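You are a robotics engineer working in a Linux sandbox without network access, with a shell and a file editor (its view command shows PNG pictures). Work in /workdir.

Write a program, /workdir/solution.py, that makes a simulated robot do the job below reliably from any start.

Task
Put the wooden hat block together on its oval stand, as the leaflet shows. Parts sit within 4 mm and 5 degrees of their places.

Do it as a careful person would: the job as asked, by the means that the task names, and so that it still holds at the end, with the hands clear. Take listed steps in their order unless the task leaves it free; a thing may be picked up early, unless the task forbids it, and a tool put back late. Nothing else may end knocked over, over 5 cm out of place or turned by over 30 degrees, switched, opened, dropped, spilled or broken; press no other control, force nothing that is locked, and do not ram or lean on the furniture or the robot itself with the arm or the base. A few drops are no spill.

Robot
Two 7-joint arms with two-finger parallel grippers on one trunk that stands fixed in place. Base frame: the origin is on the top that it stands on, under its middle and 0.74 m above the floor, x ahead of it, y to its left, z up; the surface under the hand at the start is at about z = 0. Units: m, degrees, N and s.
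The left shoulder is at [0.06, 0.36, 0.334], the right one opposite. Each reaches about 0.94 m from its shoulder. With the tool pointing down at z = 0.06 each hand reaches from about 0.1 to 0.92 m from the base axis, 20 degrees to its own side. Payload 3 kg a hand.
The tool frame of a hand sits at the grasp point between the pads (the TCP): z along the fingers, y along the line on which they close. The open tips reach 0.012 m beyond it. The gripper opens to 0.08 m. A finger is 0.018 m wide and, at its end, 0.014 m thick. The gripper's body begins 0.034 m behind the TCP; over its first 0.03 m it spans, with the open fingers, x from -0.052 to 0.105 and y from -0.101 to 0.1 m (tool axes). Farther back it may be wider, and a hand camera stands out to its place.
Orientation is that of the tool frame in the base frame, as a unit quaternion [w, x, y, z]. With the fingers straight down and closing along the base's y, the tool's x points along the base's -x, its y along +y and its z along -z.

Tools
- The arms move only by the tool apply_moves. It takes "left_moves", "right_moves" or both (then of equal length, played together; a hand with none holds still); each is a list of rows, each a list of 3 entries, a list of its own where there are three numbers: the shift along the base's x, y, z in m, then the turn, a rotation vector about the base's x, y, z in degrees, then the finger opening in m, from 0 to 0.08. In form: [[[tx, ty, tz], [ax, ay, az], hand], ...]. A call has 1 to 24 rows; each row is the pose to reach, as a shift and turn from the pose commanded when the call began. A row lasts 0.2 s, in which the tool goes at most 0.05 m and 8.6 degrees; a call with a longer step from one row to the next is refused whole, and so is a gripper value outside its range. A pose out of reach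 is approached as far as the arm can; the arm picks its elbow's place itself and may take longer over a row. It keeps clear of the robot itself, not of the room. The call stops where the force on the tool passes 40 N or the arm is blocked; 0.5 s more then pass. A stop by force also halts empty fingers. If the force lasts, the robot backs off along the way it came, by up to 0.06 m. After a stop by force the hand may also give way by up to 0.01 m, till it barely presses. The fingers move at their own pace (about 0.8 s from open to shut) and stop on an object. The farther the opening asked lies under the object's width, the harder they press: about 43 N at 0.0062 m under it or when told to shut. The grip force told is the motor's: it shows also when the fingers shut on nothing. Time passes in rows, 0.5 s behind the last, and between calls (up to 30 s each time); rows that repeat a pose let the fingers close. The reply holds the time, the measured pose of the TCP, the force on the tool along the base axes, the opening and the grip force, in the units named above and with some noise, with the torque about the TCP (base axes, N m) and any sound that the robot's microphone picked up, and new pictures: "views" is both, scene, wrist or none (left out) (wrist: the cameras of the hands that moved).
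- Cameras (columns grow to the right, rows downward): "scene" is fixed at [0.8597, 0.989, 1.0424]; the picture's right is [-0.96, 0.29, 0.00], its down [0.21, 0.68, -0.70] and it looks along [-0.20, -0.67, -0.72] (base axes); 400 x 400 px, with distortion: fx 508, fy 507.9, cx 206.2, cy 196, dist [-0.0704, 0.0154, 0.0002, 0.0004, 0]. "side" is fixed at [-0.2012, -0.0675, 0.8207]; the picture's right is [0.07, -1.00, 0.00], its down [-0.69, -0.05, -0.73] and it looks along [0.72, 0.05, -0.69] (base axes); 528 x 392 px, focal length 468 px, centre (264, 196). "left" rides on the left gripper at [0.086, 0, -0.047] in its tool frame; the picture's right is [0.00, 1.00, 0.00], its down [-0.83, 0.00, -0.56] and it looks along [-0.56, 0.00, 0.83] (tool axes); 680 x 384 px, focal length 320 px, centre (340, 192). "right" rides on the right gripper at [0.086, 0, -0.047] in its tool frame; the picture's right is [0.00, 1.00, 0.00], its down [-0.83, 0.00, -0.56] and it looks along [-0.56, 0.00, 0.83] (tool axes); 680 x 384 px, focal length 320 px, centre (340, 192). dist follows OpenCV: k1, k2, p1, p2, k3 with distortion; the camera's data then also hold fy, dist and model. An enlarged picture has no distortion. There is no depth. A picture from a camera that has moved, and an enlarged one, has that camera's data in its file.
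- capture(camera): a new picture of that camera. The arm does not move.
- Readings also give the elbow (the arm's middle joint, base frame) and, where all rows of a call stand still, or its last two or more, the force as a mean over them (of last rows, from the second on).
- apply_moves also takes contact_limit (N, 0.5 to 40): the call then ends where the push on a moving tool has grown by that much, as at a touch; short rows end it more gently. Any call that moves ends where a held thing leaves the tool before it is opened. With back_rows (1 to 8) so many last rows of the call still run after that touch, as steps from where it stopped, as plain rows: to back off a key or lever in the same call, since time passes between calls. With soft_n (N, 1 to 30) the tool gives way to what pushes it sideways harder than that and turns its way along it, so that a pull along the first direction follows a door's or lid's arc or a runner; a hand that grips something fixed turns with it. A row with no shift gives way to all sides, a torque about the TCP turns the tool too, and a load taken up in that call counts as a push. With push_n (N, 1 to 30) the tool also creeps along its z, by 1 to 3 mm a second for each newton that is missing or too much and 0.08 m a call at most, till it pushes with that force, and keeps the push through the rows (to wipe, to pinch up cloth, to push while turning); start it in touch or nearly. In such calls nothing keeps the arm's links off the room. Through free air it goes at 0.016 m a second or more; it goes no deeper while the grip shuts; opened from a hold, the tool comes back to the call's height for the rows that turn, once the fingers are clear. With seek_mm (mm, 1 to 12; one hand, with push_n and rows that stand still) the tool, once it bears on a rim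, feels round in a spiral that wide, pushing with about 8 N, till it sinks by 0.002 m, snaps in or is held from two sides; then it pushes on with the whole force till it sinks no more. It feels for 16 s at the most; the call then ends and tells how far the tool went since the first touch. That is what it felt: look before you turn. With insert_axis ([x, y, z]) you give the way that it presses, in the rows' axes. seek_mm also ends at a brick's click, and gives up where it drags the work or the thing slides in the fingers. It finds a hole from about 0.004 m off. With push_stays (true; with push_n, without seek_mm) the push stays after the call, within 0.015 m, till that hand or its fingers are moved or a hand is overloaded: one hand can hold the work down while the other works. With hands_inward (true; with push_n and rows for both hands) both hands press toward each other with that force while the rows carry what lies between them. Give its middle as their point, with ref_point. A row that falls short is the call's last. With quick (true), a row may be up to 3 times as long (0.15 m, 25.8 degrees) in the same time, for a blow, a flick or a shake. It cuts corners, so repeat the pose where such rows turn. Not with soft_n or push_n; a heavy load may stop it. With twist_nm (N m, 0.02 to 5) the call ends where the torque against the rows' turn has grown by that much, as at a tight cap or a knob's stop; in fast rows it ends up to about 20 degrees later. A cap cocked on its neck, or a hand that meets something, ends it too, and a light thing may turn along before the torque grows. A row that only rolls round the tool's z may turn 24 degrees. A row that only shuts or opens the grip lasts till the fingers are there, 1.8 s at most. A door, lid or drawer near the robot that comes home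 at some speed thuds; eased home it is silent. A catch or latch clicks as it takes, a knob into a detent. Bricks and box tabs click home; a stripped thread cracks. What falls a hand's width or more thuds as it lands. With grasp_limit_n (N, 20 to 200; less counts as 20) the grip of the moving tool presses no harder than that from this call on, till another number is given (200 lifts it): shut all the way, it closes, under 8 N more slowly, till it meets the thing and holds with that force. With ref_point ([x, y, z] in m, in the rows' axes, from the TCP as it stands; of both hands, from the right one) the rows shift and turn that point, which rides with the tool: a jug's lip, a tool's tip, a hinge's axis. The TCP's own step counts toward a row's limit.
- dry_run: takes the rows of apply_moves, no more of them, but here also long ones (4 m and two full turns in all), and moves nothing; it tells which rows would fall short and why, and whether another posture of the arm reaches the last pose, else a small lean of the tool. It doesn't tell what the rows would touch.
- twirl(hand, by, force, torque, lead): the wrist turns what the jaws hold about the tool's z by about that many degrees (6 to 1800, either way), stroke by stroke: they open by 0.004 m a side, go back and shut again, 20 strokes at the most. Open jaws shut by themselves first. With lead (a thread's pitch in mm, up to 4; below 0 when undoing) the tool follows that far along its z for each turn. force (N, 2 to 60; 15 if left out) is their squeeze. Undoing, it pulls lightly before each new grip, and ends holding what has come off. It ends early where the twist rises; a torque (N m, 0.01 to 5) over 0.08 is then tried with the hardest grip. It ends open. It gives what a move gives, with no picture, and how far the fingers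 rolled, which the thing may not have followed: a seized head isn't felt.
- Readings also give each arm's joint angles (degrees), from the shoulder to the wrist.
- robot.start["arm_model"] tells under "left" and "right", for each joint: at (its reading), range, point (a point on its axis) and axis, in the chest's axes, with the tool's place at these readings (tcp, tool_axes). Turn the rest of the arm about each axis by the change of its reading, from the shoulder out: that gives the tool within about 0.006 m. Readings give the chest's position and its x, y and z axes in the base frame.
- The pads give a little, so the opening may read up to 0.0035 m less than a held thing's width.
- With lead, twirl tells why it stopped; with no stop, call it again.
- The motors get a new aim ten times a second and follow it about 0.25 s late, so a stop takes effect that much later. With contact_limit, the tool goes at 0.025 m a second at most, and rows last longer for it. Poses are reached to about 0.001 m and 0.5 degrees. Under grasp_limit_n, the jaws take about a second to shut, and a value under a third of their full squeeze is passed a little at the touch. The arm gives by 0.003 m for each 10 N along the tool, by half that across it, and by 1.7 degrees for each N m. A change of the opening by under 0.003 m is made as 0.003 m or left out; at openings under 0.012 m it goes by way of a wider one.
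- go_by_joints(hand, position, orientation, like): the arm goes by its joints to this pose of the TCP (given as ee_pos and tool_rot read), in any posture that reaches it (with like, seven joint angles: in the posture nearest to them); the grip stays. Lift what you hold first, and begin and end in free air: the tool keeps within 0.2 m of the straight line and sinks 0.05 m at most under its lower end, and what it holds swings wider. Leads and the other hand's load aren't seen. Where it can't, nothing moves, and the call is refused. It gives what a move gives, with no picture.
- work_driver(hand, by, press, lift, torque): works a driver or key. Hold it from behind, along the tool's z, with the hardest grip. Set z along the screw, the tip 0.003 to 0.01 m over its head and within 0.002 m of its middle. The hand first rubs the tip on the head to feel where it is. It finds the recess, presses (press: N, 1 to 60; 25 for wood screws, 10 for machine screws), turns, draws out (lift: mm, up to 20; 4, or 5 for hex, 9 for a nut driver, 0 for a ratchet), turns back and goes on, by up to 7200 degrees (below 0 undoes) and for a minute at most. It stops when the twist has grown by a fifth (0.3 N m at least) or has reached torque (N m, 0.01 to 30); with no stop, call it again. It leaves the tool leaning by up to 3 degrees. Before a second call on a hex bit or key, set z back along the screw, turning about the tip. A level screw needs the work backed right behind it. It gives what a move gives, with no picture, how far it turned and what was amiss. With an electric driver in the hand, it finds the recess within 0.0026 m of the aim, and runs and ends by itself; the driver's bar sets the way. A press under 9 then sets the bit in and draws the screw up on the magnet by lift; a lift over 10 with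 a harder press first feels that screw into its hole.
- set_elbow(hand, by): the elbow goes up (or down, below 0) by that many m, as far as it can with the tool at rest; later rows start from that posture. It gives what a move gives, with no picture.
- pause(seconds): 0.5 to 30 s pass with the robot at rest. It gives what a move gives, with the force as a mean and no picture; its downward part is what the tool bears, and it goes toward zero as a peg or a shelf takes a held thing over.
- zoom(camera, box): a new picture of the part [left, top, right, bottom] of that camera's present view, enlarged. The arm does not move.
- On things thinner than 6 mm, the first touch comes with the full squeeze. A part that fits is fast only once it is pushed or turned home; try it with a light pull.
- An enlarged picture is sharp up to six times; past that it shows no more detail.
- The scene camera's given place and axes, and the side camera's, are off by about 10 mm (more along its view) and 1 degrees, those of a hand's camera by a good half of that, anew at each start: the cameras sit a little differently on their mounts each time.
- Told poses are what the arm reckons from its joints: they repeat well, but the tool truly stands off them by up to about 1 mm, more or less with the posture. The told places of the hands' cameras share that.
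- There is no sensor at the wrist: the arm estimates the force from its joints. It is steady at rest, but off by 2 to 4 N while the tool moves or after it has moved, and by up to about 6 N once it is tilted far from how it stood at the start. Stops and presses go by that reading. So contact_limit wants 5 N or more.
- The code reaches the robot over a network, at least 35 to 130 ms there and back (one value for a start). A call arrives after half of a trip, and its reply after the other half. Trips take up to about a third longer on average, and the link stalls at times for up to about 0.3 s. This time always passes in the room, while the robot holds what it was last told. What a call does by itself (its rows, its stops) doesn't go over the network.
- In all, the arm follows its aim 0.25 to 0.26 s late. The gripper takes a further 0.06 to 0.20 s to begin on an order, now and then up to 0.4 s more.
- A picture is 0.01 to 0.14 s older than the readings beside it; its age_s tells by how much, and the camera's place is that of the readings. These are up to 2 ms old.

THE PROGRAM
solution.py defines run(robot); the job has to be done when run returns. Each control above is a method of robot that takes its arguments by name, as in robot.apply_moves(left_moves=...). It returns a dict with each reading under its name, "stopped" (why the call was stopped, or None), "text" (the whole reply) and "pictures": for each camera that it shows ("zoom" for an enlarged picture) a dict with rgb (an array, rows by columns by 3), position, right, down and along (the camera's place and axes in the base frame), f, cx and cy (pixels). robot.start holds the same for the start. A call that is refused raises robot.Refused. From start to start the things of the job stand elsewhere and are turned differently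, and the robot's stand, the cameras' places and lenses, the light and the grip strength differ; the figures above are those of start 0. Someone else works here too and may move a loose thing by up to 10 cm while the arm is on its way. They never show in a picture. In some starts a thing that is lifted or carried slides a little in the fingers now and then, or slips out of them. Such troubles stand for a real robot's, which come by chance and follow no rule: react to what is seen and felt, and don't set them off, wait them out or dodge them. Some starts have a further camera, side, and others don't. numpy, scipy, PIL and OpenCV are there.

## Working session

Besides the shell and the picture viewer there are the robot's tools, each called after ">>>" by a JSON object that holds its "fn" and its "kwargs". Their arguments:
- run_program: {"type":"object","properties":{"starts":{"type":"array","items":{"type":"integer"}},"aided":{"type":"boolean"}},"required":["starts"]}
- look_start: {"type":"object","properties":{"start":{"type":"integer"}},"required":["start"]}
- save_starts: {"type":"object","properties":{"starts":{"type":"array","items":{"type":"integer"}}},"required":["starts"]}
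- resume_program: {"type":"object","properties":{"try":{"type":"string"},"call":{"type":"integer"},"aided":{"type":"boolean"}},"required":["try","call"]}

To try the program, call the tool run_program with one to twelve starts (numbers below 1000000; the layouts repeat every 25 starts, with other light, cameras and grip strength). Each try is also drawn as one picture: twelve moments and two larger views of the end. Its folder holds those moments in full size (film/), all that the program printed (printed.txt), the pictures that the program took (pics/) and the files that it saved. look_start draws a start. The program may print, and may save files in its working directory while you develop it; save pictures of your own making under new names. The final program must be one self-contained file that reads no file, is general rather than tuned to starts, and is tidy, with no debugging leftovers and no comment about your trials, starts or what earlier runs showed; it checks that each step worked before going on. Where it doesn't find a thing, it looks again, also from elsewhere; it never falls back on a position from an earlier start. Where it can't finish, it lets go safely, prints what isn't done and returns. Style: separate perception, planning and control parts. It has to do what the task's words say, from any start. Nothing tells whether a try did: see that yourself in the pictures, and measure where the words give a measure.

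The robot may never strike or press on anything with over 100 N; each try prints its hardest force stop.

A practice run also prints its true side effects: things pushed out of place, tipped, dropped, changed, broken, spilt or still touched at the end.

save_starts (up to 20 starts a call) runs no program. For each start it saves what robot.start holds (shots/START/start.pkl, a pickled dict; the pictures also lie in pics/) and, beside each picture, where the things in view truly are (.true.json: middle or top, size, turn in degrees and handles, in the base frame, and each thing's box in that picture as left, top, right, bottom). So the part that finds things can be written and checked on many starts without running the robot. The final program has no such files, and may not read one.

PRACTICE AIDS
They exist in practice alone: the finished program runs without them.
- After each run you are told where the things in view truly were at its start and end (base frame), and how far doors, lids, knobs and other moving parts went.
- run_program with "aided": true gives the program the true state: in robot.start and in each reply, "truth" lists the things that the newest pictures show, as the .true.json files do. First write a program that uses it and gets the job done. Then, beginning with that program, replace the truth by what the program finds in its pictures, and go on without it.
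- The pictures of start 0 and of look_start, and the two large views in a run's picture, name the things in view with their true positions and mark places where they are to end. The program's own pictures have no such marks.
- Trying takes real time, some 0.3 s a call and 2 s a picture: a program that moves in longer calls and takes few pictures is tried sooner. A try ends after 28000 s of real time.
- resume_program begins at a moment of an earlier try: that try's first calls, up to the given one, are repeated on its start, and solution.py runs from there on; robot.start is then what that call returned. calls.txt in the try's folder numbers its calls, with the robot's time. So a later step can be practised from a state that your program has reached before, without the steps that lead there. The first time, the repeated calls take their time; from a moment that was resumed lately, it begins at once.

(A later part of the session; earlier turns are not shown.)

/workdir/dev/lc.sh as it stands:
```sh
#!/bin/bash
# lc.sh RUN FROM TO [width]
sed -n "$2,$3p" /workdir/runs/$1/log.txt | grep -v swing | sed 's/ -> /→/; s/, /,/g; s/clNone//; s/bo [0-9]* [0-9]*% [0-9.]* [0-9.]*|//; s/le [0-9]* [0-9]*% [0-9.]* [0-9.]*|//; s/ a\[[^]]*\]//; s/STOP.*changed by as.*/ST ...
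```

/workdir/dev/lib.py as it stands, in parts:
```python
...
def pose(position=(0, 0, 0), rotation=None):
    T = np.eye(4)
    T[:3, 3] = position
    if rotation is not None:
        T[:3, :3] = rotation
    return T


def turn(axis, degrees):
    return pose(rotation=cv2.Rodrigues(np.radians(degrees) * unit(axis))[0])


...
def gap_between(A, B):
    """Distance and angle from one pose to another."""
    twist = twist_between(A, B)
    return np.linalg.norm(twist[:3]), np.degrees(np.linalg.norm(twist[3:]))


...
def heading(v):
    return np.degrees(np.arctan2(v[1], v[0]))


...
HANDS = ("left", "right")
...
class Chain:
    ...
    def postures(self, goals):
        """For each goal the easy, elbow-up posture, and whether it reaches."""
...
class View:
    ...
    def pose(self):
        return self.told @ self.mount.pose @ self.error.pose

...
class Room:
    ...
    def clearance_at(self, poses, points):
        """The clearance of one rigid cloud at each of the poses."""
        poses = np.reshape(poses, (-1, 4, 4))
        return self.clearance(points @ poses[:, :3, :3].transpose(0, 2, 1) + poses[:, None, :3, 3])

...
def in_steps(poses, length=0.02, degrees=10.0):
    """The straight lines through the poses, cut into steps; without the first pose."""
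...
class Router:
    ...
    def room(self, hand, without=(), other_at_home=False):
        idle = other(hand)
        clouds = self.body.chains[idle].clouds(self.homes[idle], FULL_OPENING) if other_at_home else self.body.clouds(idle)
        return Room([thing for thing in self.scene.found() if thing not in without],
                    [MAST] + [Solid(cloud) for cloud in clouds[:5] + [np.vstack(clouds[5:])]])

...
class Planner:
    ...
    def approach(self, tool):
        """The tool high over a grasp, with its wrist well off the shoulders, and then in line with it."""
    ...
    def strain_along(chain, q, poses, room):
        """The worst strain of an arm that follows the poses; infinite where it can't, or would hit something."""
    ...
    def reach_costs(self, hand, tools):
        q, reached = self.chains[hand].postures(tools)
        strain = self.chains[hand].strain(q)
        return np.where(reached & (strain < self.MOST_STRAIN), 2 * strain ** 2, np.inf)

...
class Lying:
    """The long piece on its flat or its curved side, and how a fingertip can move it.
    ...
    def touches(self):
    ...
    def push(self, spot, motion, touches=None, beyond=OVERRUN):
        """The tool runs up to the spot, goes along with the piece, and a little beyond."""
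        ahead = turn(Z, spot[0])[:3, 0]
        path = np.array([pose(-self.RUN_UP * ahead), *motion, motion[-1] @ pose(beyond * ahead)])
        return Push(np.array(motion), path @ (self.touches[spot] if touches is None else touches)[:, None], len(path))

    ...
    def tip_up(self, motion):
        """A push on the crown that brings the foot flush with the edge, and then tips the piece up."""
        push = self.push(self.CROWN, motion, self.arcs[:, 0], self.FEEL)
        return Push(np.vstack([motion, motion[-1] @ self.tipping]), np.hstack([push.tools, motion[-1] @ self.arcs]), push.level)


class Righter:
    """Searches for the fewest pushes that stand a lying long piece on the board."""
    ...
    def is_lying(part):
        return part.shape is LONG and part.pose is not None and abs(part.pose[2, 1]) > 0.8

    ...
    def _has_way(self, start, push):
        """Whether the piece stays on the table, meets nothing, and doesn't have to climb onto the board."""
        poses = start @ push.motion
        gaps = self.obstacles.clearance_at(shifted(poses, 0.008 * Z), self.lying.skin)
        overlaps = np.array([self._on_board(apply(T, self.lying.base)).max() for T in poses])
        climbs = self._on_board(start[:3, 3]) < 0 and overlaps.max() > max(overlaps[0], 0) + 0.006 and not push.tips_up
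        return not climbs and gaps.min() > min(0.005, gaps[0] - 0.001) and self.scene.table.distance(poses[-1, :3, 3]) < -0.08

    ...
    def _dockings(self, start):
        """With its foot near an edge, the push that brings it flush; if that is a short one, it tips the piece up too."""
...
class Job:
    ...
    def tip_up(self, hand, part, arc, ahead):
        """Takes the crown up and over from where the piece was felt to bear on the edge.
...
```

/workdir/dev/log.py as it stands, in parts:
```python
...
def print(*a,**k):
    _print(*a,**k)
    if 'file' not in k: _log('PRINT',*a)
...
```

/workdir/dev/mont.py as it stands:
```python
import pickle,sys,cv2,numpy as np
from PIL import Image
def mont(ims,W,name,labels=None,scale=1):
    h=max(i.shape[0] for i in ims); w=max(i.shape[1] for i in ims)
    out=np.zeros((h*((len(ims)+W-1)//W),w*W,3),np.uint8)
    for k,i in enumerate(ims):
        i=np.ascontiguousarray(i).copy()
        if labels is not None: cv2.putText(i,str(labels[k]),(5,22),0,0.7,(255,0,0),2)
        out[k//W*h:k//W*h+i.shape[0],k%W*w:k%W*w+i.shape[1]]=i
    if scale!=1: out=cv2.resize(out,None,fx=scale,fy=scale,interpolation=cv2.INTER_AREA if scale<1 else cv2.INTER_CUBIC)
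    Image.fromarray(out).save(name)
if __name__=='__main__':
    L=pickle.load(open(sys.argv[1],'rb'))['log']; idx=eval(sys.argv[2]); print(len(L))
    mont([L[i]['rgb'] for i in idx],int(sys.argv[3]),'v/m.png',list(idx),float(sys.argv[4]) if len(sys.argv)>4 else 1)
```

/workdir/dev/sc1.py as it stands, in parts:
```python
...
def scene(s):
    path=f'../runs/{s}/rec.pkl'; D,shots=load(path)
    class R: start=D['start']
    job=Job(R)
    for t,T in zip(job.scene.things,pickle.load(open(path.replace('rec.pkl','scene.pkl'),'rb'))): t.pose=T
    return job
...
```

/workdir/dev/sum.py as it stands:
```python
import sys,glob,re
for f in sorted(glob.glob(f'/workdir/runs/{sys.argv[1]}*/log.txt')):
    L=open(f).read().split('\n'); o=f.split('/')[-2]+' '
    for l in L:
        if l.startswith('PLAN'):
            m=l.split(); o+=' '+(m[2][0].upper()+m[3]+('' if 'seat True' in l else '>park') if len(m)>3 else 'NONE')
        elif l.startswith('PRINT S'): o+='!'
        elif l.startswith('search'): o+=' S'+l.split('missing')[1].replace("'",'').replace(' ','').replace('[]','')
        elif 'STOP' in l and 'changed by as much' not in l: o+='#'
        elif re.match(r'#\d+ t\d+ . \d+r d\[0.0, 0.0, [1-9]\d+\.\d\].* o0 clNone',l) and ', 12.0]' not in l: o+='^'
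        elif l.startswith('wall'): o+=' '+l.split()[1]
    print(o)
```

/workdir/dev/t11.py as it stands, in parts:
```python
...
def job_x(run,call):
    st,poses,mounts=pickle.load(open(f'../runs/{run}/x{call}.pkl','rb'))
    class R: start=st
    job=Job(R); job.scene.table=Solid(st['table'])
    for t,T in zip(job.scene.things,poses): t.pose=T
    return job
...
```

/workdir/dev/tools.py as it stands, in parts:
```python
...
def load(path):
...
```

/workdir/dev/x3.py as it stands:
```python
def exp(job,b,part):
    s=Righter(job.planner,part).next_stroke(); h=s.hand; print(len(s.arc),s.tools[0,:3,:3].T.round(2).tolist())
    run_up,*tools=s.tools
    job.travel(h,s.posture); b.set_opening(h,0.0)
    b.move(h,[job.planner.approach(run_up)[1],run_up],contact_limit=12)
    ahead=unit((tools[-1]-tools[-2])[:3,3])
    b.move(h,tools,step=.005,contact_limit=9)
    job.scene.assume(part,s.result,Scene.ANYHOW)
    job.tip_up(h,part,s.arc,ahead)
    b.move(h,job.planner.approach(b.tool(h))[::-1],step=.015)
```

View /workdir/runs/035_start12/film.png

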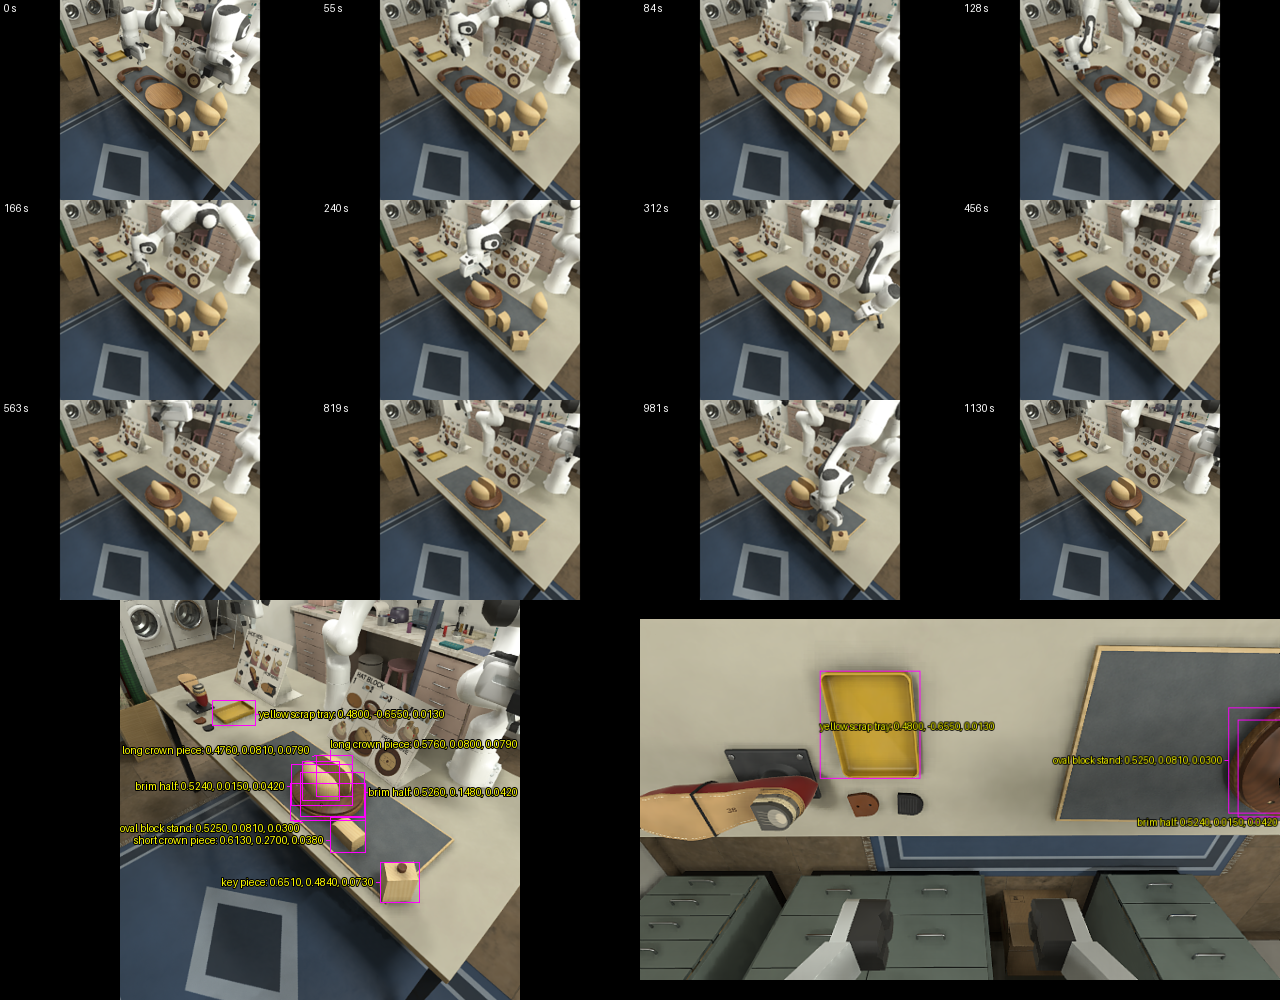

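```bash
cd /workdir; python dev/sum.py 035; for r in "14 25" "112 123" "266 282" "300 318" "352 380"; do echo "--- $r"; bash dev/lc.sh 035_start12 $r 170; done
```

```text
035_start1  S Rbr# Rbr# Llo NONE S NONE S NONE S NONE# S NONE S NONE S NONE S NONE S NONE^ S Llo Rsh Lsh Lke 993s
035_start12  S Lbr#! S Rbr# Lbr Llo Llo#! S NONE S NONE S NONE S NONE S NONE#^ S Llo Lsh#! S[sh] S[sh] S[sh] Lsh! S[sh] S[sh] S[sh] Lsh S[sh] S[sh]#! S[sh] S[sh] S[sh] NONE 1481s
035_start16  S Lbr Rbr# Rlo Llo Lsh Lsh Lke>park#! S Lke>park Lke 626s
035_start18  S Lbr Rbr# Rlo# Llo Lsh Lsh Lke 532s
035_start19  S Lbr Rbr# Rlo# Llo Lsh Lsh Lke>park Lke 601s
035_start8  S Lbr Rbr Llo#! S Llo NONE S NONE S NONE S NONE S NONE S NONE S NONE S NONE 836s
--- 14 25
PLAN left br at [0.521,-0.128,0.012] grasp [0.046,0.0,0.014] lean 0 seat True [0.523,0.014,0.027] q [49.0,34.0,-0.0,87.0,-0.0,58.0,48.0]
  track 1v st 161 94% 0.8 0.1|br 281 76% 1.1 0.4|br 236 79% 0.7 0.0|
#23 l 5r d[-0.0,0.0,-124.6] o56 cl12.0→[519.9,-173.6,85.2] F[-0.8,-1.2,1.3] w56.0  
  track 1v st 138 83% 0.6 0.0|br 89 95% 0.6 0.4|br 320 81% 0.7 0.3|
#25 l 3r d[-1.2,0.2,-59.1] o56 cl12.0→[519.3,-173.8,26.0] F[-0.4,0.9,-0.1] w56.0  
#26 l 3r d[0.0,0.0,0.0] o0 →[519.3,-173.7,26.0] F[-0.4,0.7,-0.2] w42.6  
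#27 l 2r d[0.0,0.0,12.0] o0 →[519.2,-173.5,37.9] F[-0.5,0.3,-2.1] w42.6  
  track 1v st 37 60% 0.1 0.0|*br 198 98% 1.3 0.3|
#29 l 9r d[1.7,139.3,55.5] o0 →[519.1,-129.8,94.2] F[-1.8,-0.6,-0.3] w0.0 STOP stopped in row 5 (left hand): the held thing left the tool; the comman 
PRINT Setback: the brim half slipped out of the fingers
#30 l 4r d[0.0,0.1,115.8] o0 →[519.0,-129.3,210.2] F[-0.4,0.1,-0.1] w0.0  
--- 112 123
  track 1v st 81 84% 0.4 0.0|br 73 88% 0.2 0.0|lo 128 96% 0.5 0.2|sh 53 83% 0.2 0.1|sh 103 89% 0.8 0.0|
#127 l 3r d[-0.4,0.3,-60.0] o64 cl12.0→[355.5,408.7,149.9] F[-1.6,-0.8,1.1] w64.4  
  track 1v st 34 96% 0.2 0.0|lo 175 98% 0.4 0.3|sh 29 89% 0.3 0.0|sh 35 91% 0.4 0.0|
#129 l 3r d[-4.0,-14.4,-58.4] o64 cl12.0→[352.2,394.1,91.4] F[-0.3,-0.9,1.3] w64.4  
#130 l 3r d[0.0,0.0,0.0] o0 →[352.0,394.3,91.4] F[-0.5,-0.3,1.4] w49.1  
#131 l 2r d[0.0,0.0,12.0] o0 →[351.6,394.1,104.1] F[-0.3,-0.2,-2.3] w49.1  
  track 1v *lo 123 98% 0.6 0.4|sh 29 99% 0.3 0.0|
#133 l 20r d[92.1,-222.2,59.3] o0 →[367.6,355.9,167.9] F[-1.0,-0.2,0.3] w21.2 STOP stopped in row 6 (left hand): the held thing left the tool; the comman 
PRINT Setback: the long crown piece slipped out of the fingers
#134 l 3r d[8.8,10.5,78.4] o0 →[376.1,366.6,246.4] F[0.3,-0.6,-1.1] w0.0  
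--- 266 282
#282 l 7r d[10.0,-27.0,84.9] o59 →[489.1,47.8,210.0] F[-1.7,0.1,-0.3] w59.4  
  track 2v st 179 75% 0.4 0.2|br 320 78% 0.1 0.1|br 233 82% 0.3 0.1|lo 219 81% 0.8 0.2|lo 236 93% 0.4 0.1|sh 96 74% 0.2 0.0|sh 47 84% 0.2 0.1|ke 79 87% 0.3 0.0|
SEATED br -0.2 -1.8 -1.5|br 1.2 -1.4 -0.7|lo 0.8 -0.3 -1.1|lo 0.7 0.8 -1.6|
PLAN left sh at [0.651,0.28,0.012] grasp [0.0,0.0,0.075] lean 0 seat True [0.525,0.144,0.026] q [8.0,16.0,0.0,116.0,0.0,48.0,-93.0]
  track 1v st 128 64% 0.9 0.1|br 43 49% 0.1 0.0|br 180 66% 0.4 0.0|lo 19 76% 0.1 0.0|sh 109 94% 0.2 0.3|sh 89 96% 0.4 0.8|
#288 l 3r d[-0.5,-0.2,-63.8] o68 cl12.0→[650.7,279.6,146.4] F[-1.2,-0.9,0.9] w68.4  
  track 1v st 109 71% 0.2 0.0|br 20 37% 0.1 0.0|br 157 45% 0.1 0.0|sh 158 94% 0.1 0.2|sh 150 97% 0.1 0.3|
#290 l 4r d[-0.0,0.4,-59.7] o68 cl12.0→[650.5,279.8,86.6] F[-0.9,-1.3,0.5] w68.4  
#291 l 3r d[0.0,0.0,0.0] o0 →[650.5,279.8,86.5] F[-0.6,-1.3,0.6] w53.3  
#292 l 2r d[0.0,0.0,12.0] o0 →[650.2,280.3,99.2] F[-1.1,-1.0,-2.3] w53.3  
  track 1v st 31 61% 0.1 0.0|br 26 77% 0.1 0.0|*sh 89 89% 0.6 0.4|sh 156 97% 0.1 0.3|
#294 l 20r d[-116.8,-136.1,125.0] o0 →[650.2,280.0,206.3] F[-0.7,0.0,0.1] w0.0 STOP stopped in row 6 (left hand): the held thing left the tool; the comman 
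PRINT Setback: the short crown piece slipped out of the fingers
#295 l 4r d[-0.0,-0.3,80.0] o0 →[649.9,279.1,286.6] F[-1.3,-1.2,-0.8] w0.0  
WITHDRAWN
--- 300 318
  track 16v st 1181 75% 0.2 0.1|br 1435 58% 0.3 0.0|br 1170 69% 0.2 0.1|lo 681 80% 0.4 0.0|lo 743 85% 0.3 0.0|sh 387 85% 0.3 0.1|ke 435 87% 0.2 0.1|
search 16v missing ['sh']
PLAN left sh at [0.619,0.355,0.012] grasp [0.0,0.0,0.075] lean 0 seat True [0.525,0.144,0.026] q [1.0,11.0,-0.0,124.0,-0.0,45.0,-3.0]
  track 1v st 80 70% 0.4 0.1|br 114 44% 0.2 0.1|sh 110 89% 0.6 0.1|ke 176 90% 0.9 0.1|
#335 l 3r d[-0.5,0.1,-63.7] o68 cl12.0→[618.5,354.7,146.6] F[-0.4,0.1,0.9] w67.9  
  track 1v st 90 67% 0.4 0.0|br LOST|sh 161 91% 0.3 0.1|ke 174 91% 0.1 0.1|
PRINT Setback: the brim half is no longer where it was
#337 l 4r d[-0.0,-0.1,80.0] o68 →[618.3,354.5,226.2] F[-1.6,-0.5,0.2] w67.9  
WITHDRAWN
--- 352 380
#381 l 2r d[0.0,0.0,12.0] o0 →[619.0,352.8,98.3] F[-2.0,-0.7,-0.7] w53.3  
  track 1v st 98 66% 0.3 0.0|br 90 40% 0.2 0.0|*sh 89 97% 0.7 0.7|ke 138 57% 0.2 0.1|
  track 4v st 338 73% 0.5 0.0|br 548 60% 0.4 0.1|br 215 68% 0.5 0.0|lo 172 86% 0.2 0.3|lo 206 79% 0.6 0.1|*sh 28 89% 1.3 0.2|
search 4v missing ['sh']
  track 8v st 594 73% 0.1 0.2|br 973 60% 0.2 0.0|br 343 66% 0.3 0.0|lo 309 85% 0.2 0.0|lo 342 80% 0.3 0.0|*sh 47 87% 0.9 0.1|
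search 8v missing ['sh']
#401 l 18r d[-93.7,-216.6,138.6] o0 →[618.8,353.6,217.9] F[-1.6,1.0,-0.5] w12.3 STOP stopped in row 6 (left hand): the held thing left the tool; the comman 
PRINT Setback: the short crown piece slipped out of the fingers
WITHDRAWN
  track 4v st 276 78% 0.4 0.1|br 259 63% 0.5 0.0|br 438 67% 0.4 0.0|lo 182 83% 0.3 0.2|lo 217 89% 0.8 0.1|ke 210 88% 1.3 0.1|
search 4v missing ['sh']
```

```bash
cd /workdir; bash dev/lc.sh 035_start8 62 75 170; grep -n "STROKE\|PLAN\|search" runs/035_start8/log.txt | cut -c1-200; cat src/d_grasps.py
```

```text
PLAN left lo at [0.464,0.392,0.012] grasp [0.0,0.0,0.075] lean 0 seat True [0.461,0.073,0.027] q [-5.0,-13.0,0.0,153.0,-0.0,40.0,-115.0]
  track 1v st 97 79% 0.2 0.0|br 40 57% 0.1 0.0|br 149 76% 0.3 0.0|lo 144 99% 0.7 1.2|lo 124 99% 0.2 0.0|sh 126 92% 0.3 0.1|sh 132 96% 0.2 0.1|ke 64 98% 1.5 0.2|
#74 l 3r d[-0.3,-0.3,-63.1] o64 cl12.0→[464.1,391.2,147.0] F[0.2,0.5,1.1] w63.5  
  track 1v st 51 71% 0.2 0.0|br 51 90% 0.2 0.0|lo 109 98% 0.5 0.3|lo 169 99% 0.3 0.1|sh 69 94% 0.7 0.1|sh 115 98% 0.4 0.0|ke 49 95% 0.3 0.1|
#76 l 3r d[0.5,0.9,-60.2] o64 cl12.0→[464.8,392.4,86.7] F[0.4,-0.5,0.4] w63.5  
#77 l 3r d[0.0,0.0,0.0] o0 →[464.7,392.4,86.8] F[0.3,-0.2,0.7] w49.7  
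#78 l 2r d[0.0,0.0,12.0] o0 →[464.4,392.4,98.8] F[0.0,-0.3,-4.0] w49.7  
  track 1v lo 72 98% 0.5 0.4|*lo 169 98% 1.1 0.6|sh 32 100% 0.4 0.0|sh 41 74% 0.2 0.0|ke 54 73% 0.0 0.0|
#80 l 18r d[7.2,-318.7,55.4] o0 →[467.5,293.7,154.3] F[0.8,0.5,-0.6] w0.0 STOP stopped in row 8 (left hand): the held thing left the tool; the comman 
PRINT Setback: the long crown piece slipped out of the fingers
#81 l 3r d[0.3,-0.0,80.0] o0 →[467.0,293.5,234.0] F[0.9,0.0,-1.4] w0.0  
WITHDRAWN
13:search 8v 21s missing []
14:PLAN 13.4s left br at [0.507, -0.136, 0.012] grasp [0.046, 0.0, 0.014] lean 0 seat True [0.511, 0.006, 0.027] q [51.0, 34.0, -0.0, 88.0, -0.0, 58.0, -131.0]
37:PLAN 2.2s right br at [0.502, -0.332, 0.012] grasp [0.046, 0.0, 0.014] lean 0 seat True [0.515, 0.137, 0.027] q [9.0, -3.0, -0.0, 142.0, -0.0, 41.0, 35.0]
62:PLAN 0.3s left lo at [0.464, 0.392, 0.012] grasp [0.0, 0.0, 0.075] lean 0 seat True [0.461, 0.073, 0.027] q [-5.0, -13.0, 0.0, 153.0, -0.0, 40.0, -115.0]
83:search 4v 1s missing []
84:PLAN 0.5s left lo at [0.467, 0.334, 0.012] grasp [0.0, 0.0, 0.075] lean 0 seat True [0.461, 0.073, 0.027] q [4.0, -12.0, 0.0, 153.0, -0.0, 40.0, -102.0]
106:PLAN 0.2s None
107:STROKE 70s [0.279, 0.378, 0.0] -6 CD left 6 [0.363, 0.418, 0.032] z[-0.6, 0.1, -0.8] => [0.27, 0.376, 0.025] 29
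125:search 4v 1s missing []
126:PLAN 0.2s None
127:STROKE 8s [0.268, 0.373, 0.0] 31 CD left 6 [0.206, 0.466, 0.038] z[-0.2, -0.7, -0.6] => [0.298, 0.321, 0.025] 31
143:search 4v 1s missing []
144:PLAN 0.2s None
145:STROKE 6s [0.298, 0.33, 0.0] 32 CD left 6 [0.259, 0.438, 0.038] z[-0.2, -0.7, -0.6] => [0.302, 0.318, 0.025] 3
162:search 4v 0s missing []
163:PLAN 0.2s None
164:STROKE 7s [0.302, 0.313, 0.0] 12 CD left 6 [0.312, 0.439, 0.04] z[-0.5, -0.1, -0.8] => [0.302, 0.308, 0.025] 0
180:search 4v 1s missing []
181:PLAN 0.2s None
182:STROKE 7s [0.302, 0.31, 0.0] 11 CD left 6 [0.314, 0.436, 0.04] z[-0.5, -0.1, -0.8] => [0.302, 0.304, 0.025] -1
198:search 4v 1s missing []
199:PLAN 0.2s None
200:STROKE 7s [0.301, 0.306, 0.0] 8 CD left 6 [0.319, 0.431, 0.04] z[-0.6, -0.1, -0.8] => [0.301, 0.3, 0.025] -4
216:search 4v 1s missing []
217:PLAN 0.2s None
218:STROKE 6s [0.301, 0.304, 0.0] 8 CD left 6 [0.319, 0.429, 0.04] z[-0.6, -0.1, -0.8] => [0.301, 0.298, 0.025] -4
234:search 4v 0s missing []
235:PLAN 0.2s None
236:STROKE 108s [0.3, 0.299, 0.0] 5 CD None


# ======================================================================================
# Planning: how the parts can be held, and where they are to go
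# ======================================================================================

@dataclass(eq=False)
class Grasp:
    """The tool's pose in a part's frame, the part's width there, and how much less good than the best it is."""
    pose: np.ndarray
    width: float
    cost: float

    @property
    def entering(self):
        return min(self.width + 0.014, FULL_OPENING)

    @property
    def leaving(self):
        return min(self.width + 0.009, FULL_OPENING)

    @cached_property
    def points(self):
        return Gripper.points(self.entering)


def grasps_on(shape, point, closing, width, leans, give, cost=0.0):
    """Grasps from above that lean about the closing axis, each as deep as it can go; up to give over the point."""
    upright = pose(point, np.c_[np.cross(closing, -Z), closing, -Z])
    fingers, body = np.vstack(Gripper.fingers(FULL_OPENING)), np.vstack(Gripper.BODY)
    for lean, flip in itertools.product(leans, (0, 180)):
        for rise in np.arange(0, give + 1e-4, 0.001):
            T = shifted(upright @ turn(Y, lean) @ turn(Z, flip), rise * Z)
            if shape.distance(apply(T, body)).min() > 0.0045 and apply(T, fingers)[:, 2].min() > point[2] - 0.0121:
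                yield Grasp(T, width, cost + abs(lean) / 30)
                break


def brim_grasps():
    a, b = np.mean([BRIM_INSIDE, BRIM_OUTSIDE], 0)
    for angle in np.radians(np.arange(-60, 61, 10)):
        across = unit([np.cos(angle) / a, np.sin(angle) / b, 0])
        point = arc(a, b, 0.0145, [angle])[0] - SEATS[BRIM.name]
        yield from grasps_on(BRIM, point, across, 0.042, (0, -15, 15), 0.003, cost=angle ** 2)


def long_grasps():
    yield from grasps_on(LONG, (0, 0, 0.074), Y, 0.05, (0, -9, 9, -18, 18), 0.008)


def short_grasps():
    yield from grasps_on(SHORT, (0, 0, 0.074), X, 0.054, (0, -9, 9), 0.007)
    yield from grasps_on(SHORT, (0, 0, 0.074), Y, 0.05, (0, -15, 15), 0.012, cost=0.5)
    for side in (-1, 1):
        yield from grasps_on(SHORT, (0, -0.011 * side, 0.07), X, 0.054, (30 * side, 45 * side, 55 * side), 0.012)
        yield from grasps_on(SHORT, (0.006 * side, 0, 0.07), Y, 0.05, (30 * side, 45 * side, 55 * side), 0.015)


def key_grasps():
    for yaw in range(0, 180, 30):
        yield from grasps_on(KEY, (0, 0, 0.1185), turn(Z, yaw)[:3, 0], 2 * KNOB_RADIUS, (0, -15, 15), 0.003)
    for side in (-1, 1):
        yield from grasps_on(KEY, (0, -0.012 * side, 0.075), X, 0.072, (35 * side, 45 * side, 55 * side), 0.02)
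        yield from grasps_on(KEY, (0.018 * side, 0, 0.075), Y, 0.05, (35 * side, 45 * side, 55 * side), 0.02)


GRASPS = {BRIM: list(brim_grasps()), LONG: list(long_grasps()), SHORT: list(short_grasps()), KEY: list(key_grasps())}


@dataclass
class Hold:
    """A part in a hand, with the tool's pose in the part's frame as last seen."""
    hand: str
    part: Estimate
    grasp: np.ndarray
    planned: Grasp


@dataclass(eq=False)
class Goal:
    """A place for a part: a seat in the stand's frame, or else a spot on the board in the base frame."""
    shape: Shape
    pose: np.ndarray
    on_stand: bool = True


class Assembly:
    """The hat block's progress, and the way into each seat."""

    # The steps of a part into its seat, in its own frame. Crown pieces go down with room and are then pushed outward.
    WAYS = {BRIM: [(0.003, 0, 0.039), (0.003, 0, 0.0255), (0.0003, 0, 0.0245), (0, 0, 0.002), (0, 0, 0)],
            LONG: [(0, -0.009, 0.04), (0, -0.009, 0.0025), (0, 0.001, 0.002), (0, 0.001, 0)],
            SHORT: [(-0.008, 0, 0.111), (-0.008, 0, 0.0025), (0.001, 0, 0.002), (0.001, 0, 0)],
            KEY: [(0, 0, 0.111), (0, 0, 0.002), (0, 0, 0)]}
    WAY_DOWN = [(0, 0, 0.015), (0, 0, 0)]
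    GUIDES = {BRIM: (), LONG: (BRIM,), SHORT: (LONG,), KEY: (LONG, SHORT)}

    def __init__(self, scene):
        self.scene = scene
        self.seats = {shape: [Goal(shape, turn(Z, yaw) @ pose(SEATS[shape.name] + STAND_TOP * Z)) for yaw in (0, 180)]
                      for shape in self.WAYS}

    def misfit(self, part, seat):
        middle = pose(part.shape.middle)
        return gap_between(part.pose @ middle, self.scene.stand.pose @ seat.pose @ middle)

    def seat_of(self, part):
        if part.pose is not None and self.scene.stand.pose is not None:
            for seat in self.seats[part.shape]:
                distance, angle = self.misfit(part, seat)
                if distance < 0.0035 and angle < 4:
                    return seat
        return None

    def loose(self):
        return [part for part in self.scene.parts if not self.seat_of(part)]

    def due(self):
        """The parts that the leaflet's present step still lacks."""
        loose = self.loose()
        return [part for part in loose if part.shape is loose[0].shape]

    def free_seats(self, shape):
        taken = [self.seat_of(part) for part in self.scene.parts]
        return [seat for seat in self.seats[shape] if seat not in taken]

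    def vacancies(self):
        """The seats in which a missing part could be."""
        if self.scene.stand.pose is None:
            return []
        return [Estimate(shape, self.scene.stand.pose @ seat.pose) for shape in self.seats for seat in self.free_seats(shape)
                if any(part.shape is shape and part.pose is None for part in self.scene.parts)]

    def frame(self, shape):
        """The stand's pose, as it is shown by the seated parts that this shape has to fit between."""
        stand = self.scene.stand.pose
        twists = [twist_between(stand, part.pose @ inverse(seat.pose)) for part in self.scene.parts
                  if part.shape in self.GUIDES[shape] and (seat := self.seat_of(part))]
        return nudged(stand, np.mean(twists or [np.zeros(6)], 0) * [1, 1, 0, 0, 0, 1])

    def way(self, goal):
        """The part's poses from just over the goal down into it."""
        if goal.on_stand:
            return np.array([self.frame(goal.shape) @ goal.pose @ pose(step) for step in self.WAYS[goal.shape]])
        return np.array([shifted(goal.pose, step) for step in self.WAY_DOWN])
```

```bash
cd /workdir; grep -h "STROKE" runs/035_start1/log.txt runs/035_start12/log.txt | cut -c1-200; bash dev/lc.sh 035_start8 182 192 170; cat dev/t11.py dev/t9.py; cat dev/pics.py
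```

```text
STROKE 24s [0.321, 0.229, 0.0] 1 CD right 6 [0.324, 0.11, 0.042] z[-0.0, 0.0, -1.0] => [0.32, 0.289, 0.025] 1
STROKE 27s [0.32, 0.293, 0.0] 0 CD right 6 [0.322, 0.174, 0.042] z[-0.0, 0.0, -1.0] => [0.32, 0.353, 0.025] 0
STROKE 26s [0.32, 0.356, 0.0] 0 CD right 6 [0.321, 0.237, 0.042] z[-0.0, 0.0, -1.0] => [0.32, 0.416, 0.025] 0
STROKE 7s [0.32, 0.42, 0.0] 0 CD left 6 [0.228, 0.464, 0.038] z[-0.0, -0.8, -0.6] => [0.333, 0.415, 0.025] -37
STROKE 7s [0.324, 0.415, 0.0] -32 CD right 6 [0.264, 0.314, 0.042] z[-0.3, 0.2, -1.0] => [0.355, 0.466, 0.025] -32
STROKE 7s [0.358, 0.47, 0.0] -29 CD left 6 [0.308, 0.552, 0.042] z[-0.3, -0.1, -1.0] => [0.367, 0.459, 0.025] -66
STROKE 4s [0.37, 0.456, 0.0] -54 CD left 6 [0.351, 0.553, 0.044] z[-0.3, 0.0, -1.0] => [0.375, 0.443, 0.025] -90
STROKE 4s [0.376, 0.444, 0.0] -85 CD left 6 [0.254, 0.442, 0.038] z[0.1, -0.8, -0.6] => [0.436, 0.45, 0.025] -85
STROKE 3s [0.433, 0.444, 0.0] -90 CD left TIP [0.439, 0.534, 0.044] z[-0.2, 0.2, -1.0] => [0.433, 0.386, 0.06] -89
STROKE 17s [0.311, 0.441, 0.0] -50 FD left 6 [0.402, 0.411, 0.03] z[-0.2, -0.2, -1.0] => [0.293, 0.453, 0.025] -21
STROKE 12s [0.282, 0.459, 0.0] -34 FD left 6 [0.378, 0.455, 0.03] z[-0.2, -0.3, -1.0] => [0.274, 0.464, 0.025] -22
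STROKE 12s [0.271, 0.465, 0.0] -27 FD left 6 [0.364, 0.473, 0.026] z[-0.5, -0.2, -0.8] => [0.262, 0.469, 0.025] -15
STROKE 5s [0.254, 0.471, 0.0] -18 FD left 5 [0.174, 0.503, 0.026] z[-0.2, -0.5, -0.8] => [0.326, 0.438, 0.025] -1
STROKE 5s [0.322, 0.443, 0.0] -5 FD left TIP [0.237, 0.456, 0.026] z[-0.0, -0.6, -0.8] => [0.383, 0.439, 0.06] -1
STROKE [0.302,0.31,0.0] 11 CD left 6 [0.314,0.436,0.04] z[-0.5,-0.1,-0.8] => [0.302,0.304,0.025] -1
  track 1v st 21 85% 0.1 0.0|br 27 63% 0.1 0.0|lo 110 95% 0.6 0.5|
#192 l 3r d[0.0,0.0,0.0] o0 →[346.4,442.7,210.1] F[-0.4,-0.8,-1.7] w0.0  
#193 l 7r d[-32.6,-7.1,-169.7] o0 cl12.0→[313.7,435.3,40.4] F[0.3,-0.4,0.5] w0.0  
#194 l 17r d[26.5,-27.6,-0.0] o0 cl15.0→[340.5,407.7,40.6] F[-0.1,0.9,-0.6] w0.0  
#195 l 1r d[0.3,12.0,-0.0] o0 →[340.1,419.5,40.6] F[0.8,-2.8,-0.8] w0.0  
#196 l 12r d[33.7,-0.6,169.4] o0 →[373.7,419.1,210.2] F[-0.9,-1.2,-1.7] w0.0  
#197 l 3r d[0.0,0.0,0.0] o80 →[373.8,419.1,209.9] F[-1.1,-1.2,-2.0] w79.9  
from tools import *
import sys
def job_x(run,call):
    st,poses,mounts=pickle.load(open(f'../runs/{run}/x{call}.pkl','rb'))
    class R: start=st
    job=Job(R); job.scene.table=Solid(st['table'])
    for t,T in zip(job.scene.things,poses): t.pose=T
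    return job
if __name__=='__main__':
  for a in sys.argv[1:]:
    job=job_x(*a.split(':')); part=[p for p in job.scene.parts if Righter.is_lying(p)][0]; R=Righter(job.planner,part)
    print([T[:2,3].round(2).tolist() for T in R._berths()]); s=R.next_stroke(); print(s and (s.hand,len(s.arc),s.tools[0,:3,:3].T.round(2).tolist()))
from sc1 import *
import sys
def with_table(job,run):
    D,shots=load(f'../runs/{run}/rec.pkl')
    job.scene.table=Volume([View(x['pic'],job.scene.mounts[x['cam']],x['clouds']) for x in shots[:8]]).table()
    return job
def case(name):
    if name=='1':
        job=with_table(scene('011_start1'),'011_start1'); A=job.assembly
        part=[p for p in job.scene.parts if Righter.is_lying(p)][0]
        for p,seat in zip(job.scene.parts[:2],A.seats[BRIM]): p.pose=job.scene.stand.pose@seat.pose
        [p for p in job.scene.parts if p.shape is LONG and p is not part][0].pose=job.scene.stand.pose@A.seats[LONG][0].pose
        return job
    run,call=name.split(':'); job=with_table(job_at(run,int(call)),run)
    import os
    if os.path.exists(f'../runs/{run}/x{call}.pkl'):
        for t,T in zip(job.scene.things,pickle.load(open(f'../runs/{run}/x{call}.pkl','rb'))[1]): t.pose=T
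    return job
def simulate(job,part,verbose=True,noise=0,rng=np.random.default_rng(0)):
    o=''
    for i in range(16):
        t=time.time(); R=Righter(job.planner,part); s=R.next_stroke()
        if verbose and not i: print('berths',[(T[:2,3].round(2).tolist()) for T in R._berths()])
        if s is None: return o+f' NONE {time.time()-t:.0f}s'
        if verbose: print(R.start[:3,3],round(heading(R.start[:3,0])),s.hand,'tip' if len(s.arc) else len(s.tools),s.tools[0,:3,3],s.tools[0,:3,2].round(1),'->',s.tools[-1,:3,3],f'{time.time()-t:.0f}s',flush=True)
        o+=f'{s.hand[0]}{time.time()-t:.0f} '
        if len(s.arc): part.pose=s.result; return o+'UP '+str(bool(job.planner.best_transfer([part],job.planner.seats)))
        m=apply(s.result,Lying.FOOT*Z); floor=BOARD_TOP*(R._on_board(m)>0)
        part.pose=shifted(s.result,(floor+.025-m[2])*Z)
        if noise and len(s.tools)==5: part.pose=spun(shifted(part.pose,rng.normal(size=3)*[.003,.003,0]),m,rng.normal()*4)
    return o+'LOOP'
if __name__=='__main__':
    for name in sys.argv[1:]:
        job=case(name); part=[p for p in job.scene.parts if Righter.is_lying(p)][0]
        print(name,simulate(job,part))
from tools import *
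import sys
D,shots=load(f'../runs/{sys.argv[1]}/rec.pkl'); a,b=int(sys.argv[2]),int(sys.argv[3]); H=int(sys.argv[4]) if len(sys.argv)>4 else 300
ims=[cv2.resize(i:=x['pic']['rgb'],None,fx=H/i.shape[0],fy=H/i.shape[0]) for x in shots if a<=x['call']<=b]
rows=[[]]
for i in ims:
    if sum(j.shape[1] for j in rows[-1])+i.shape[1]>1300: rows.append([])
    rows[-1].append(i)
from PIL import Image
Image.fromarray(np.vstack([np.pad(np.hstack(r),((0,0),(0,1300-sum(j.shape[1] for j in r)),(0,0))) for r in rows])).save('../v/m.png')
```

View /workdir/runs/035_start8/film.png

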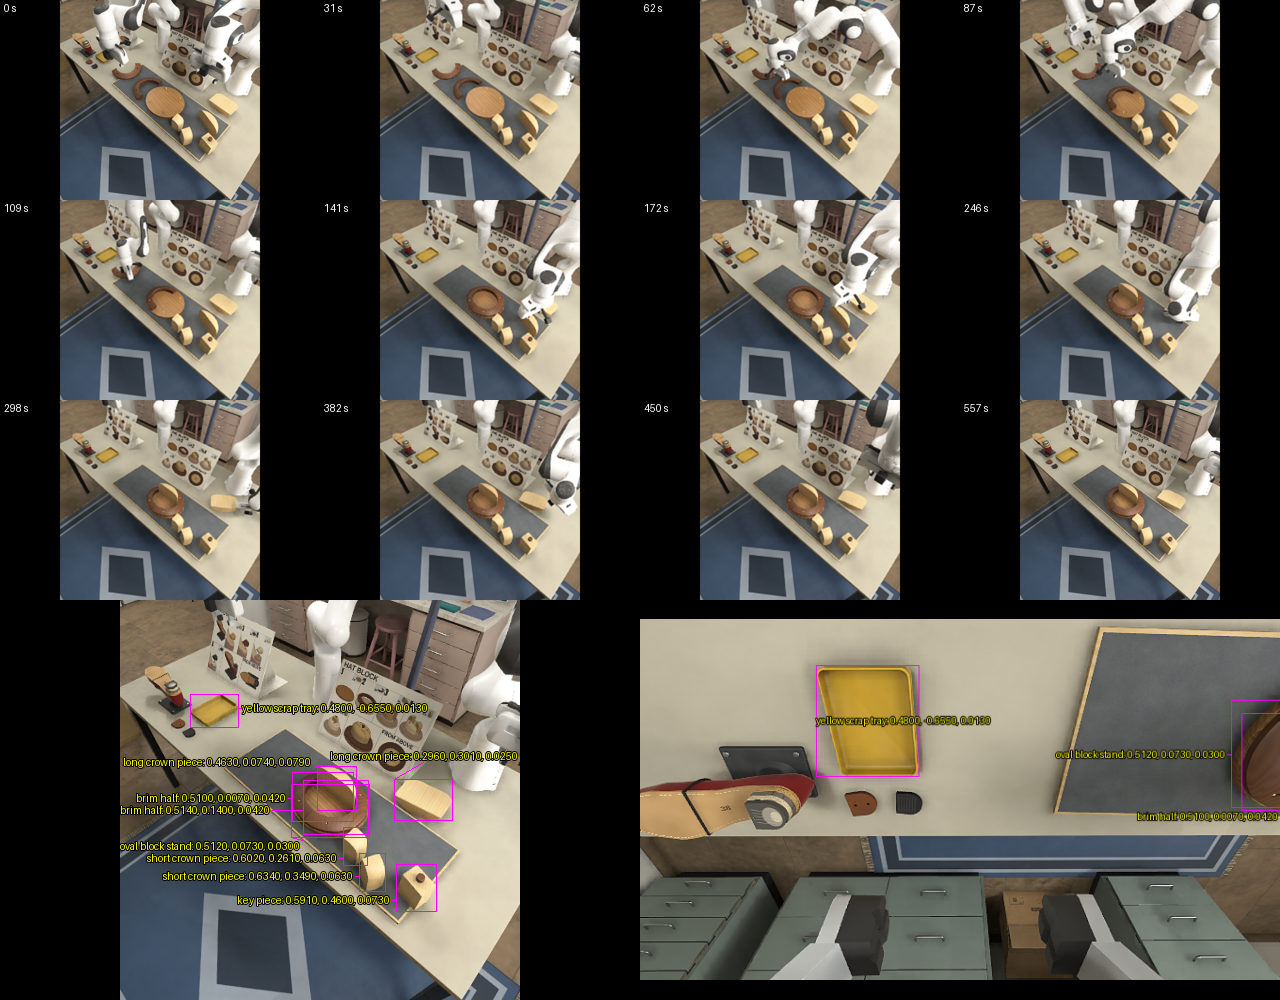

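```bash
cd /workdir/dev; export OMP_NUM_THREADS=1 OPENBLAS_NUM_THREADS=1; grep -n "swing\|^#" ../runs/035_start8/log.txt | tail -2 | cut -c1-80; python mkx.py 035_start8 243 x3.py; cat > t12.py <<'E'
from t11 import *
job=job_x('035_start8',243); part=[p for p in job.scene.parts if Righter.is_lying(p)][0]; R=Righter(job.planner,part)
print(job.scene.leaflet.pose[:3,3],heading(job.scene.leaflet.pose[:3,0]),R.start[:3,3],heading(R.start[:3,0]),len(R.lying.touches[0,0]),len(R.lying.arcs))
def why(start,push):
    paths=start@push.tools; o=f'way {R._has_way(start,push)} '
    for hand in HANDS:
        gaps=R.rooms[hand].clearance_at(paths[:,[0,-1]],R.COARSE_FIST).reshape(-1,2).min(1); clear=paths[gaps>.003]
        c=R.planner.reach_costs(hand,clear[:,[0,-1]]).reshape(-1,2) if len(clear) else np.zeros((0,2))
        o+=f'{hand}: clear {len(clear)} reach0 {np.isfinite(c[:,0]).sum()} reach1 {np.isfinite(c[:,1]).sum()} both {np.isfinite(c.sum(1)).sum()} '
        ok=[0,0,0]
        for path in clear[np.isfinite(c.sum(1))]:
            way=[*R.planner.approach(path[0]),*path,*R.planner.approach(path[-1])[::-1]]; chain,room=R.planner.chains[hand],R.rooms[hand]
            (q,),_=chain.postures(way[0])
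            a=room.clearance_at(in_steps(way),Lying.FIST).min()>.003; s=R.planner.strain_along(chain,q,way,room)
            ok[0]+=a; ok[1]+=s<.88; ok[2]+=a and s<.88
        o+=str([int(x) for x in ok])+' '
    return o
for p in R._dockings(R.start): print(p.tips_up,why(R.start,p))
edge=min(R.edges,key=lambda e:gap_between(e[0],R.start)[1]); tip=R.lying.tip_up([np.eye(4)])
for y in np.arange(.15,.38,.03):
    T=edge[0]@pose((-Lying.FOOT,y,0)); print(T[:2,3],why(T,tip))
E
time python t12.py
```

```text
231:#241 swing l [0.54, 0.54, 0.46]
232:#243 swing l [0.4, 0.52, 0.42]
None
(array([0.462, 0.072, 0.028]), array([-1.   ,  0.029,  0.007]), array([0.007, 0.   , 1.   ]))Traceback (most recent call last):
  File "/workdir/dev/t12.py", line 2, in <module>
    job=job_x('035_start8',243); part=[p for p in job.scene.parts if Righter.is_lying(p)][0]; R=Righter(job.planner,part)
                                      ~~~~~~~~~~~~~~~~~~~~~~~~~~~~~~~~~~~~~~~~~~~~~~~~~~~^^^
IndexError: list index out of range

real	0m0.710s
user	0m0.670s
sys	0m0.040s
```

```bash
cd /workdir/dev; export OMP_NUM_THREADS=1 OPENBLAS_NUM_THREADS=1; python - <<'E'
from tools import *
f='../runs/035_start8/x243.pkl'; st,poses,mounts=pickle.load(open(f,'rb'))
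poses[5]=pose((.3,.299,0))@turn(Z,5)@Righter.CURVE_DOWN.rest
pickle.dump((st,poses,mounts),open(f,'wb'))
E
time python t12.py
```

```text
[ 0.172 -0.013  0.   ] 0.7693726806641883 [0.3   0.299 0.   ] 5.0 104 96
True way True left: clear 50 reach0 0 reach1 15 both 0 [0, 0, 0] right: clear 2 reach0 1 reach1 1 both 1 [0, 0, 0] 
[0.314 0.226] way True left: clear 2 reach0 0 reach1 2 both 0 [0, 0, 0] right: clear 1 reach0 1 reach1 0 both 0 [0, 0, 0] 
[0.315 0.256] way True left: clear 19 reach0 0 reach1 11 both 0 [0, 0, 0] right: clear 1 reach0 1 reach1 0 both 0 [0, 0, 0] 
[0.315 0.286] way True left: clear 53 reach0 0 reach1 21 both 0 [0, 0, 0] right: clear 6 reach0 4 reach1 4 both 4 [2, 1, 1] 
[0.316 0.316] way True left: clear 79 reach0 0 reach1 24 both 0 [0, 0, 0] right: clear 8 reach0 7 reach1 7 both 7 [3, 1, 1] 
[0.317 0.346] way True left: clear 96 reach0 0 reach1 28 both 0 [0, 0, 0] right: clear 6 reach0 6 reach1 5 both 5 [3, 0, 0] 
[0.318 0.376] way True left: clear 96 reach0 0 reach1 28 both 0 [0, 0, 0] right: clear 7 reach0 6 reach1 5 both 5 [3, 0, 0] 
[0.319 0.406] way True left: clear 96 reach0 0 reach1 30 both 0 [0, 0, 0] right: clear 11 reach0 8 reach1 2 both 2 [1, 0, 0] 
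[0.319 0.436] way True left: clear 96 reach0 0 reach1 47 both 0 [0, 0, 0] right: clear 22 reach0 5 reach1 5 both 5 [1, 0, 0] 
real	0m14.439s
user	0m14.398s
sys	0m0.036s
```

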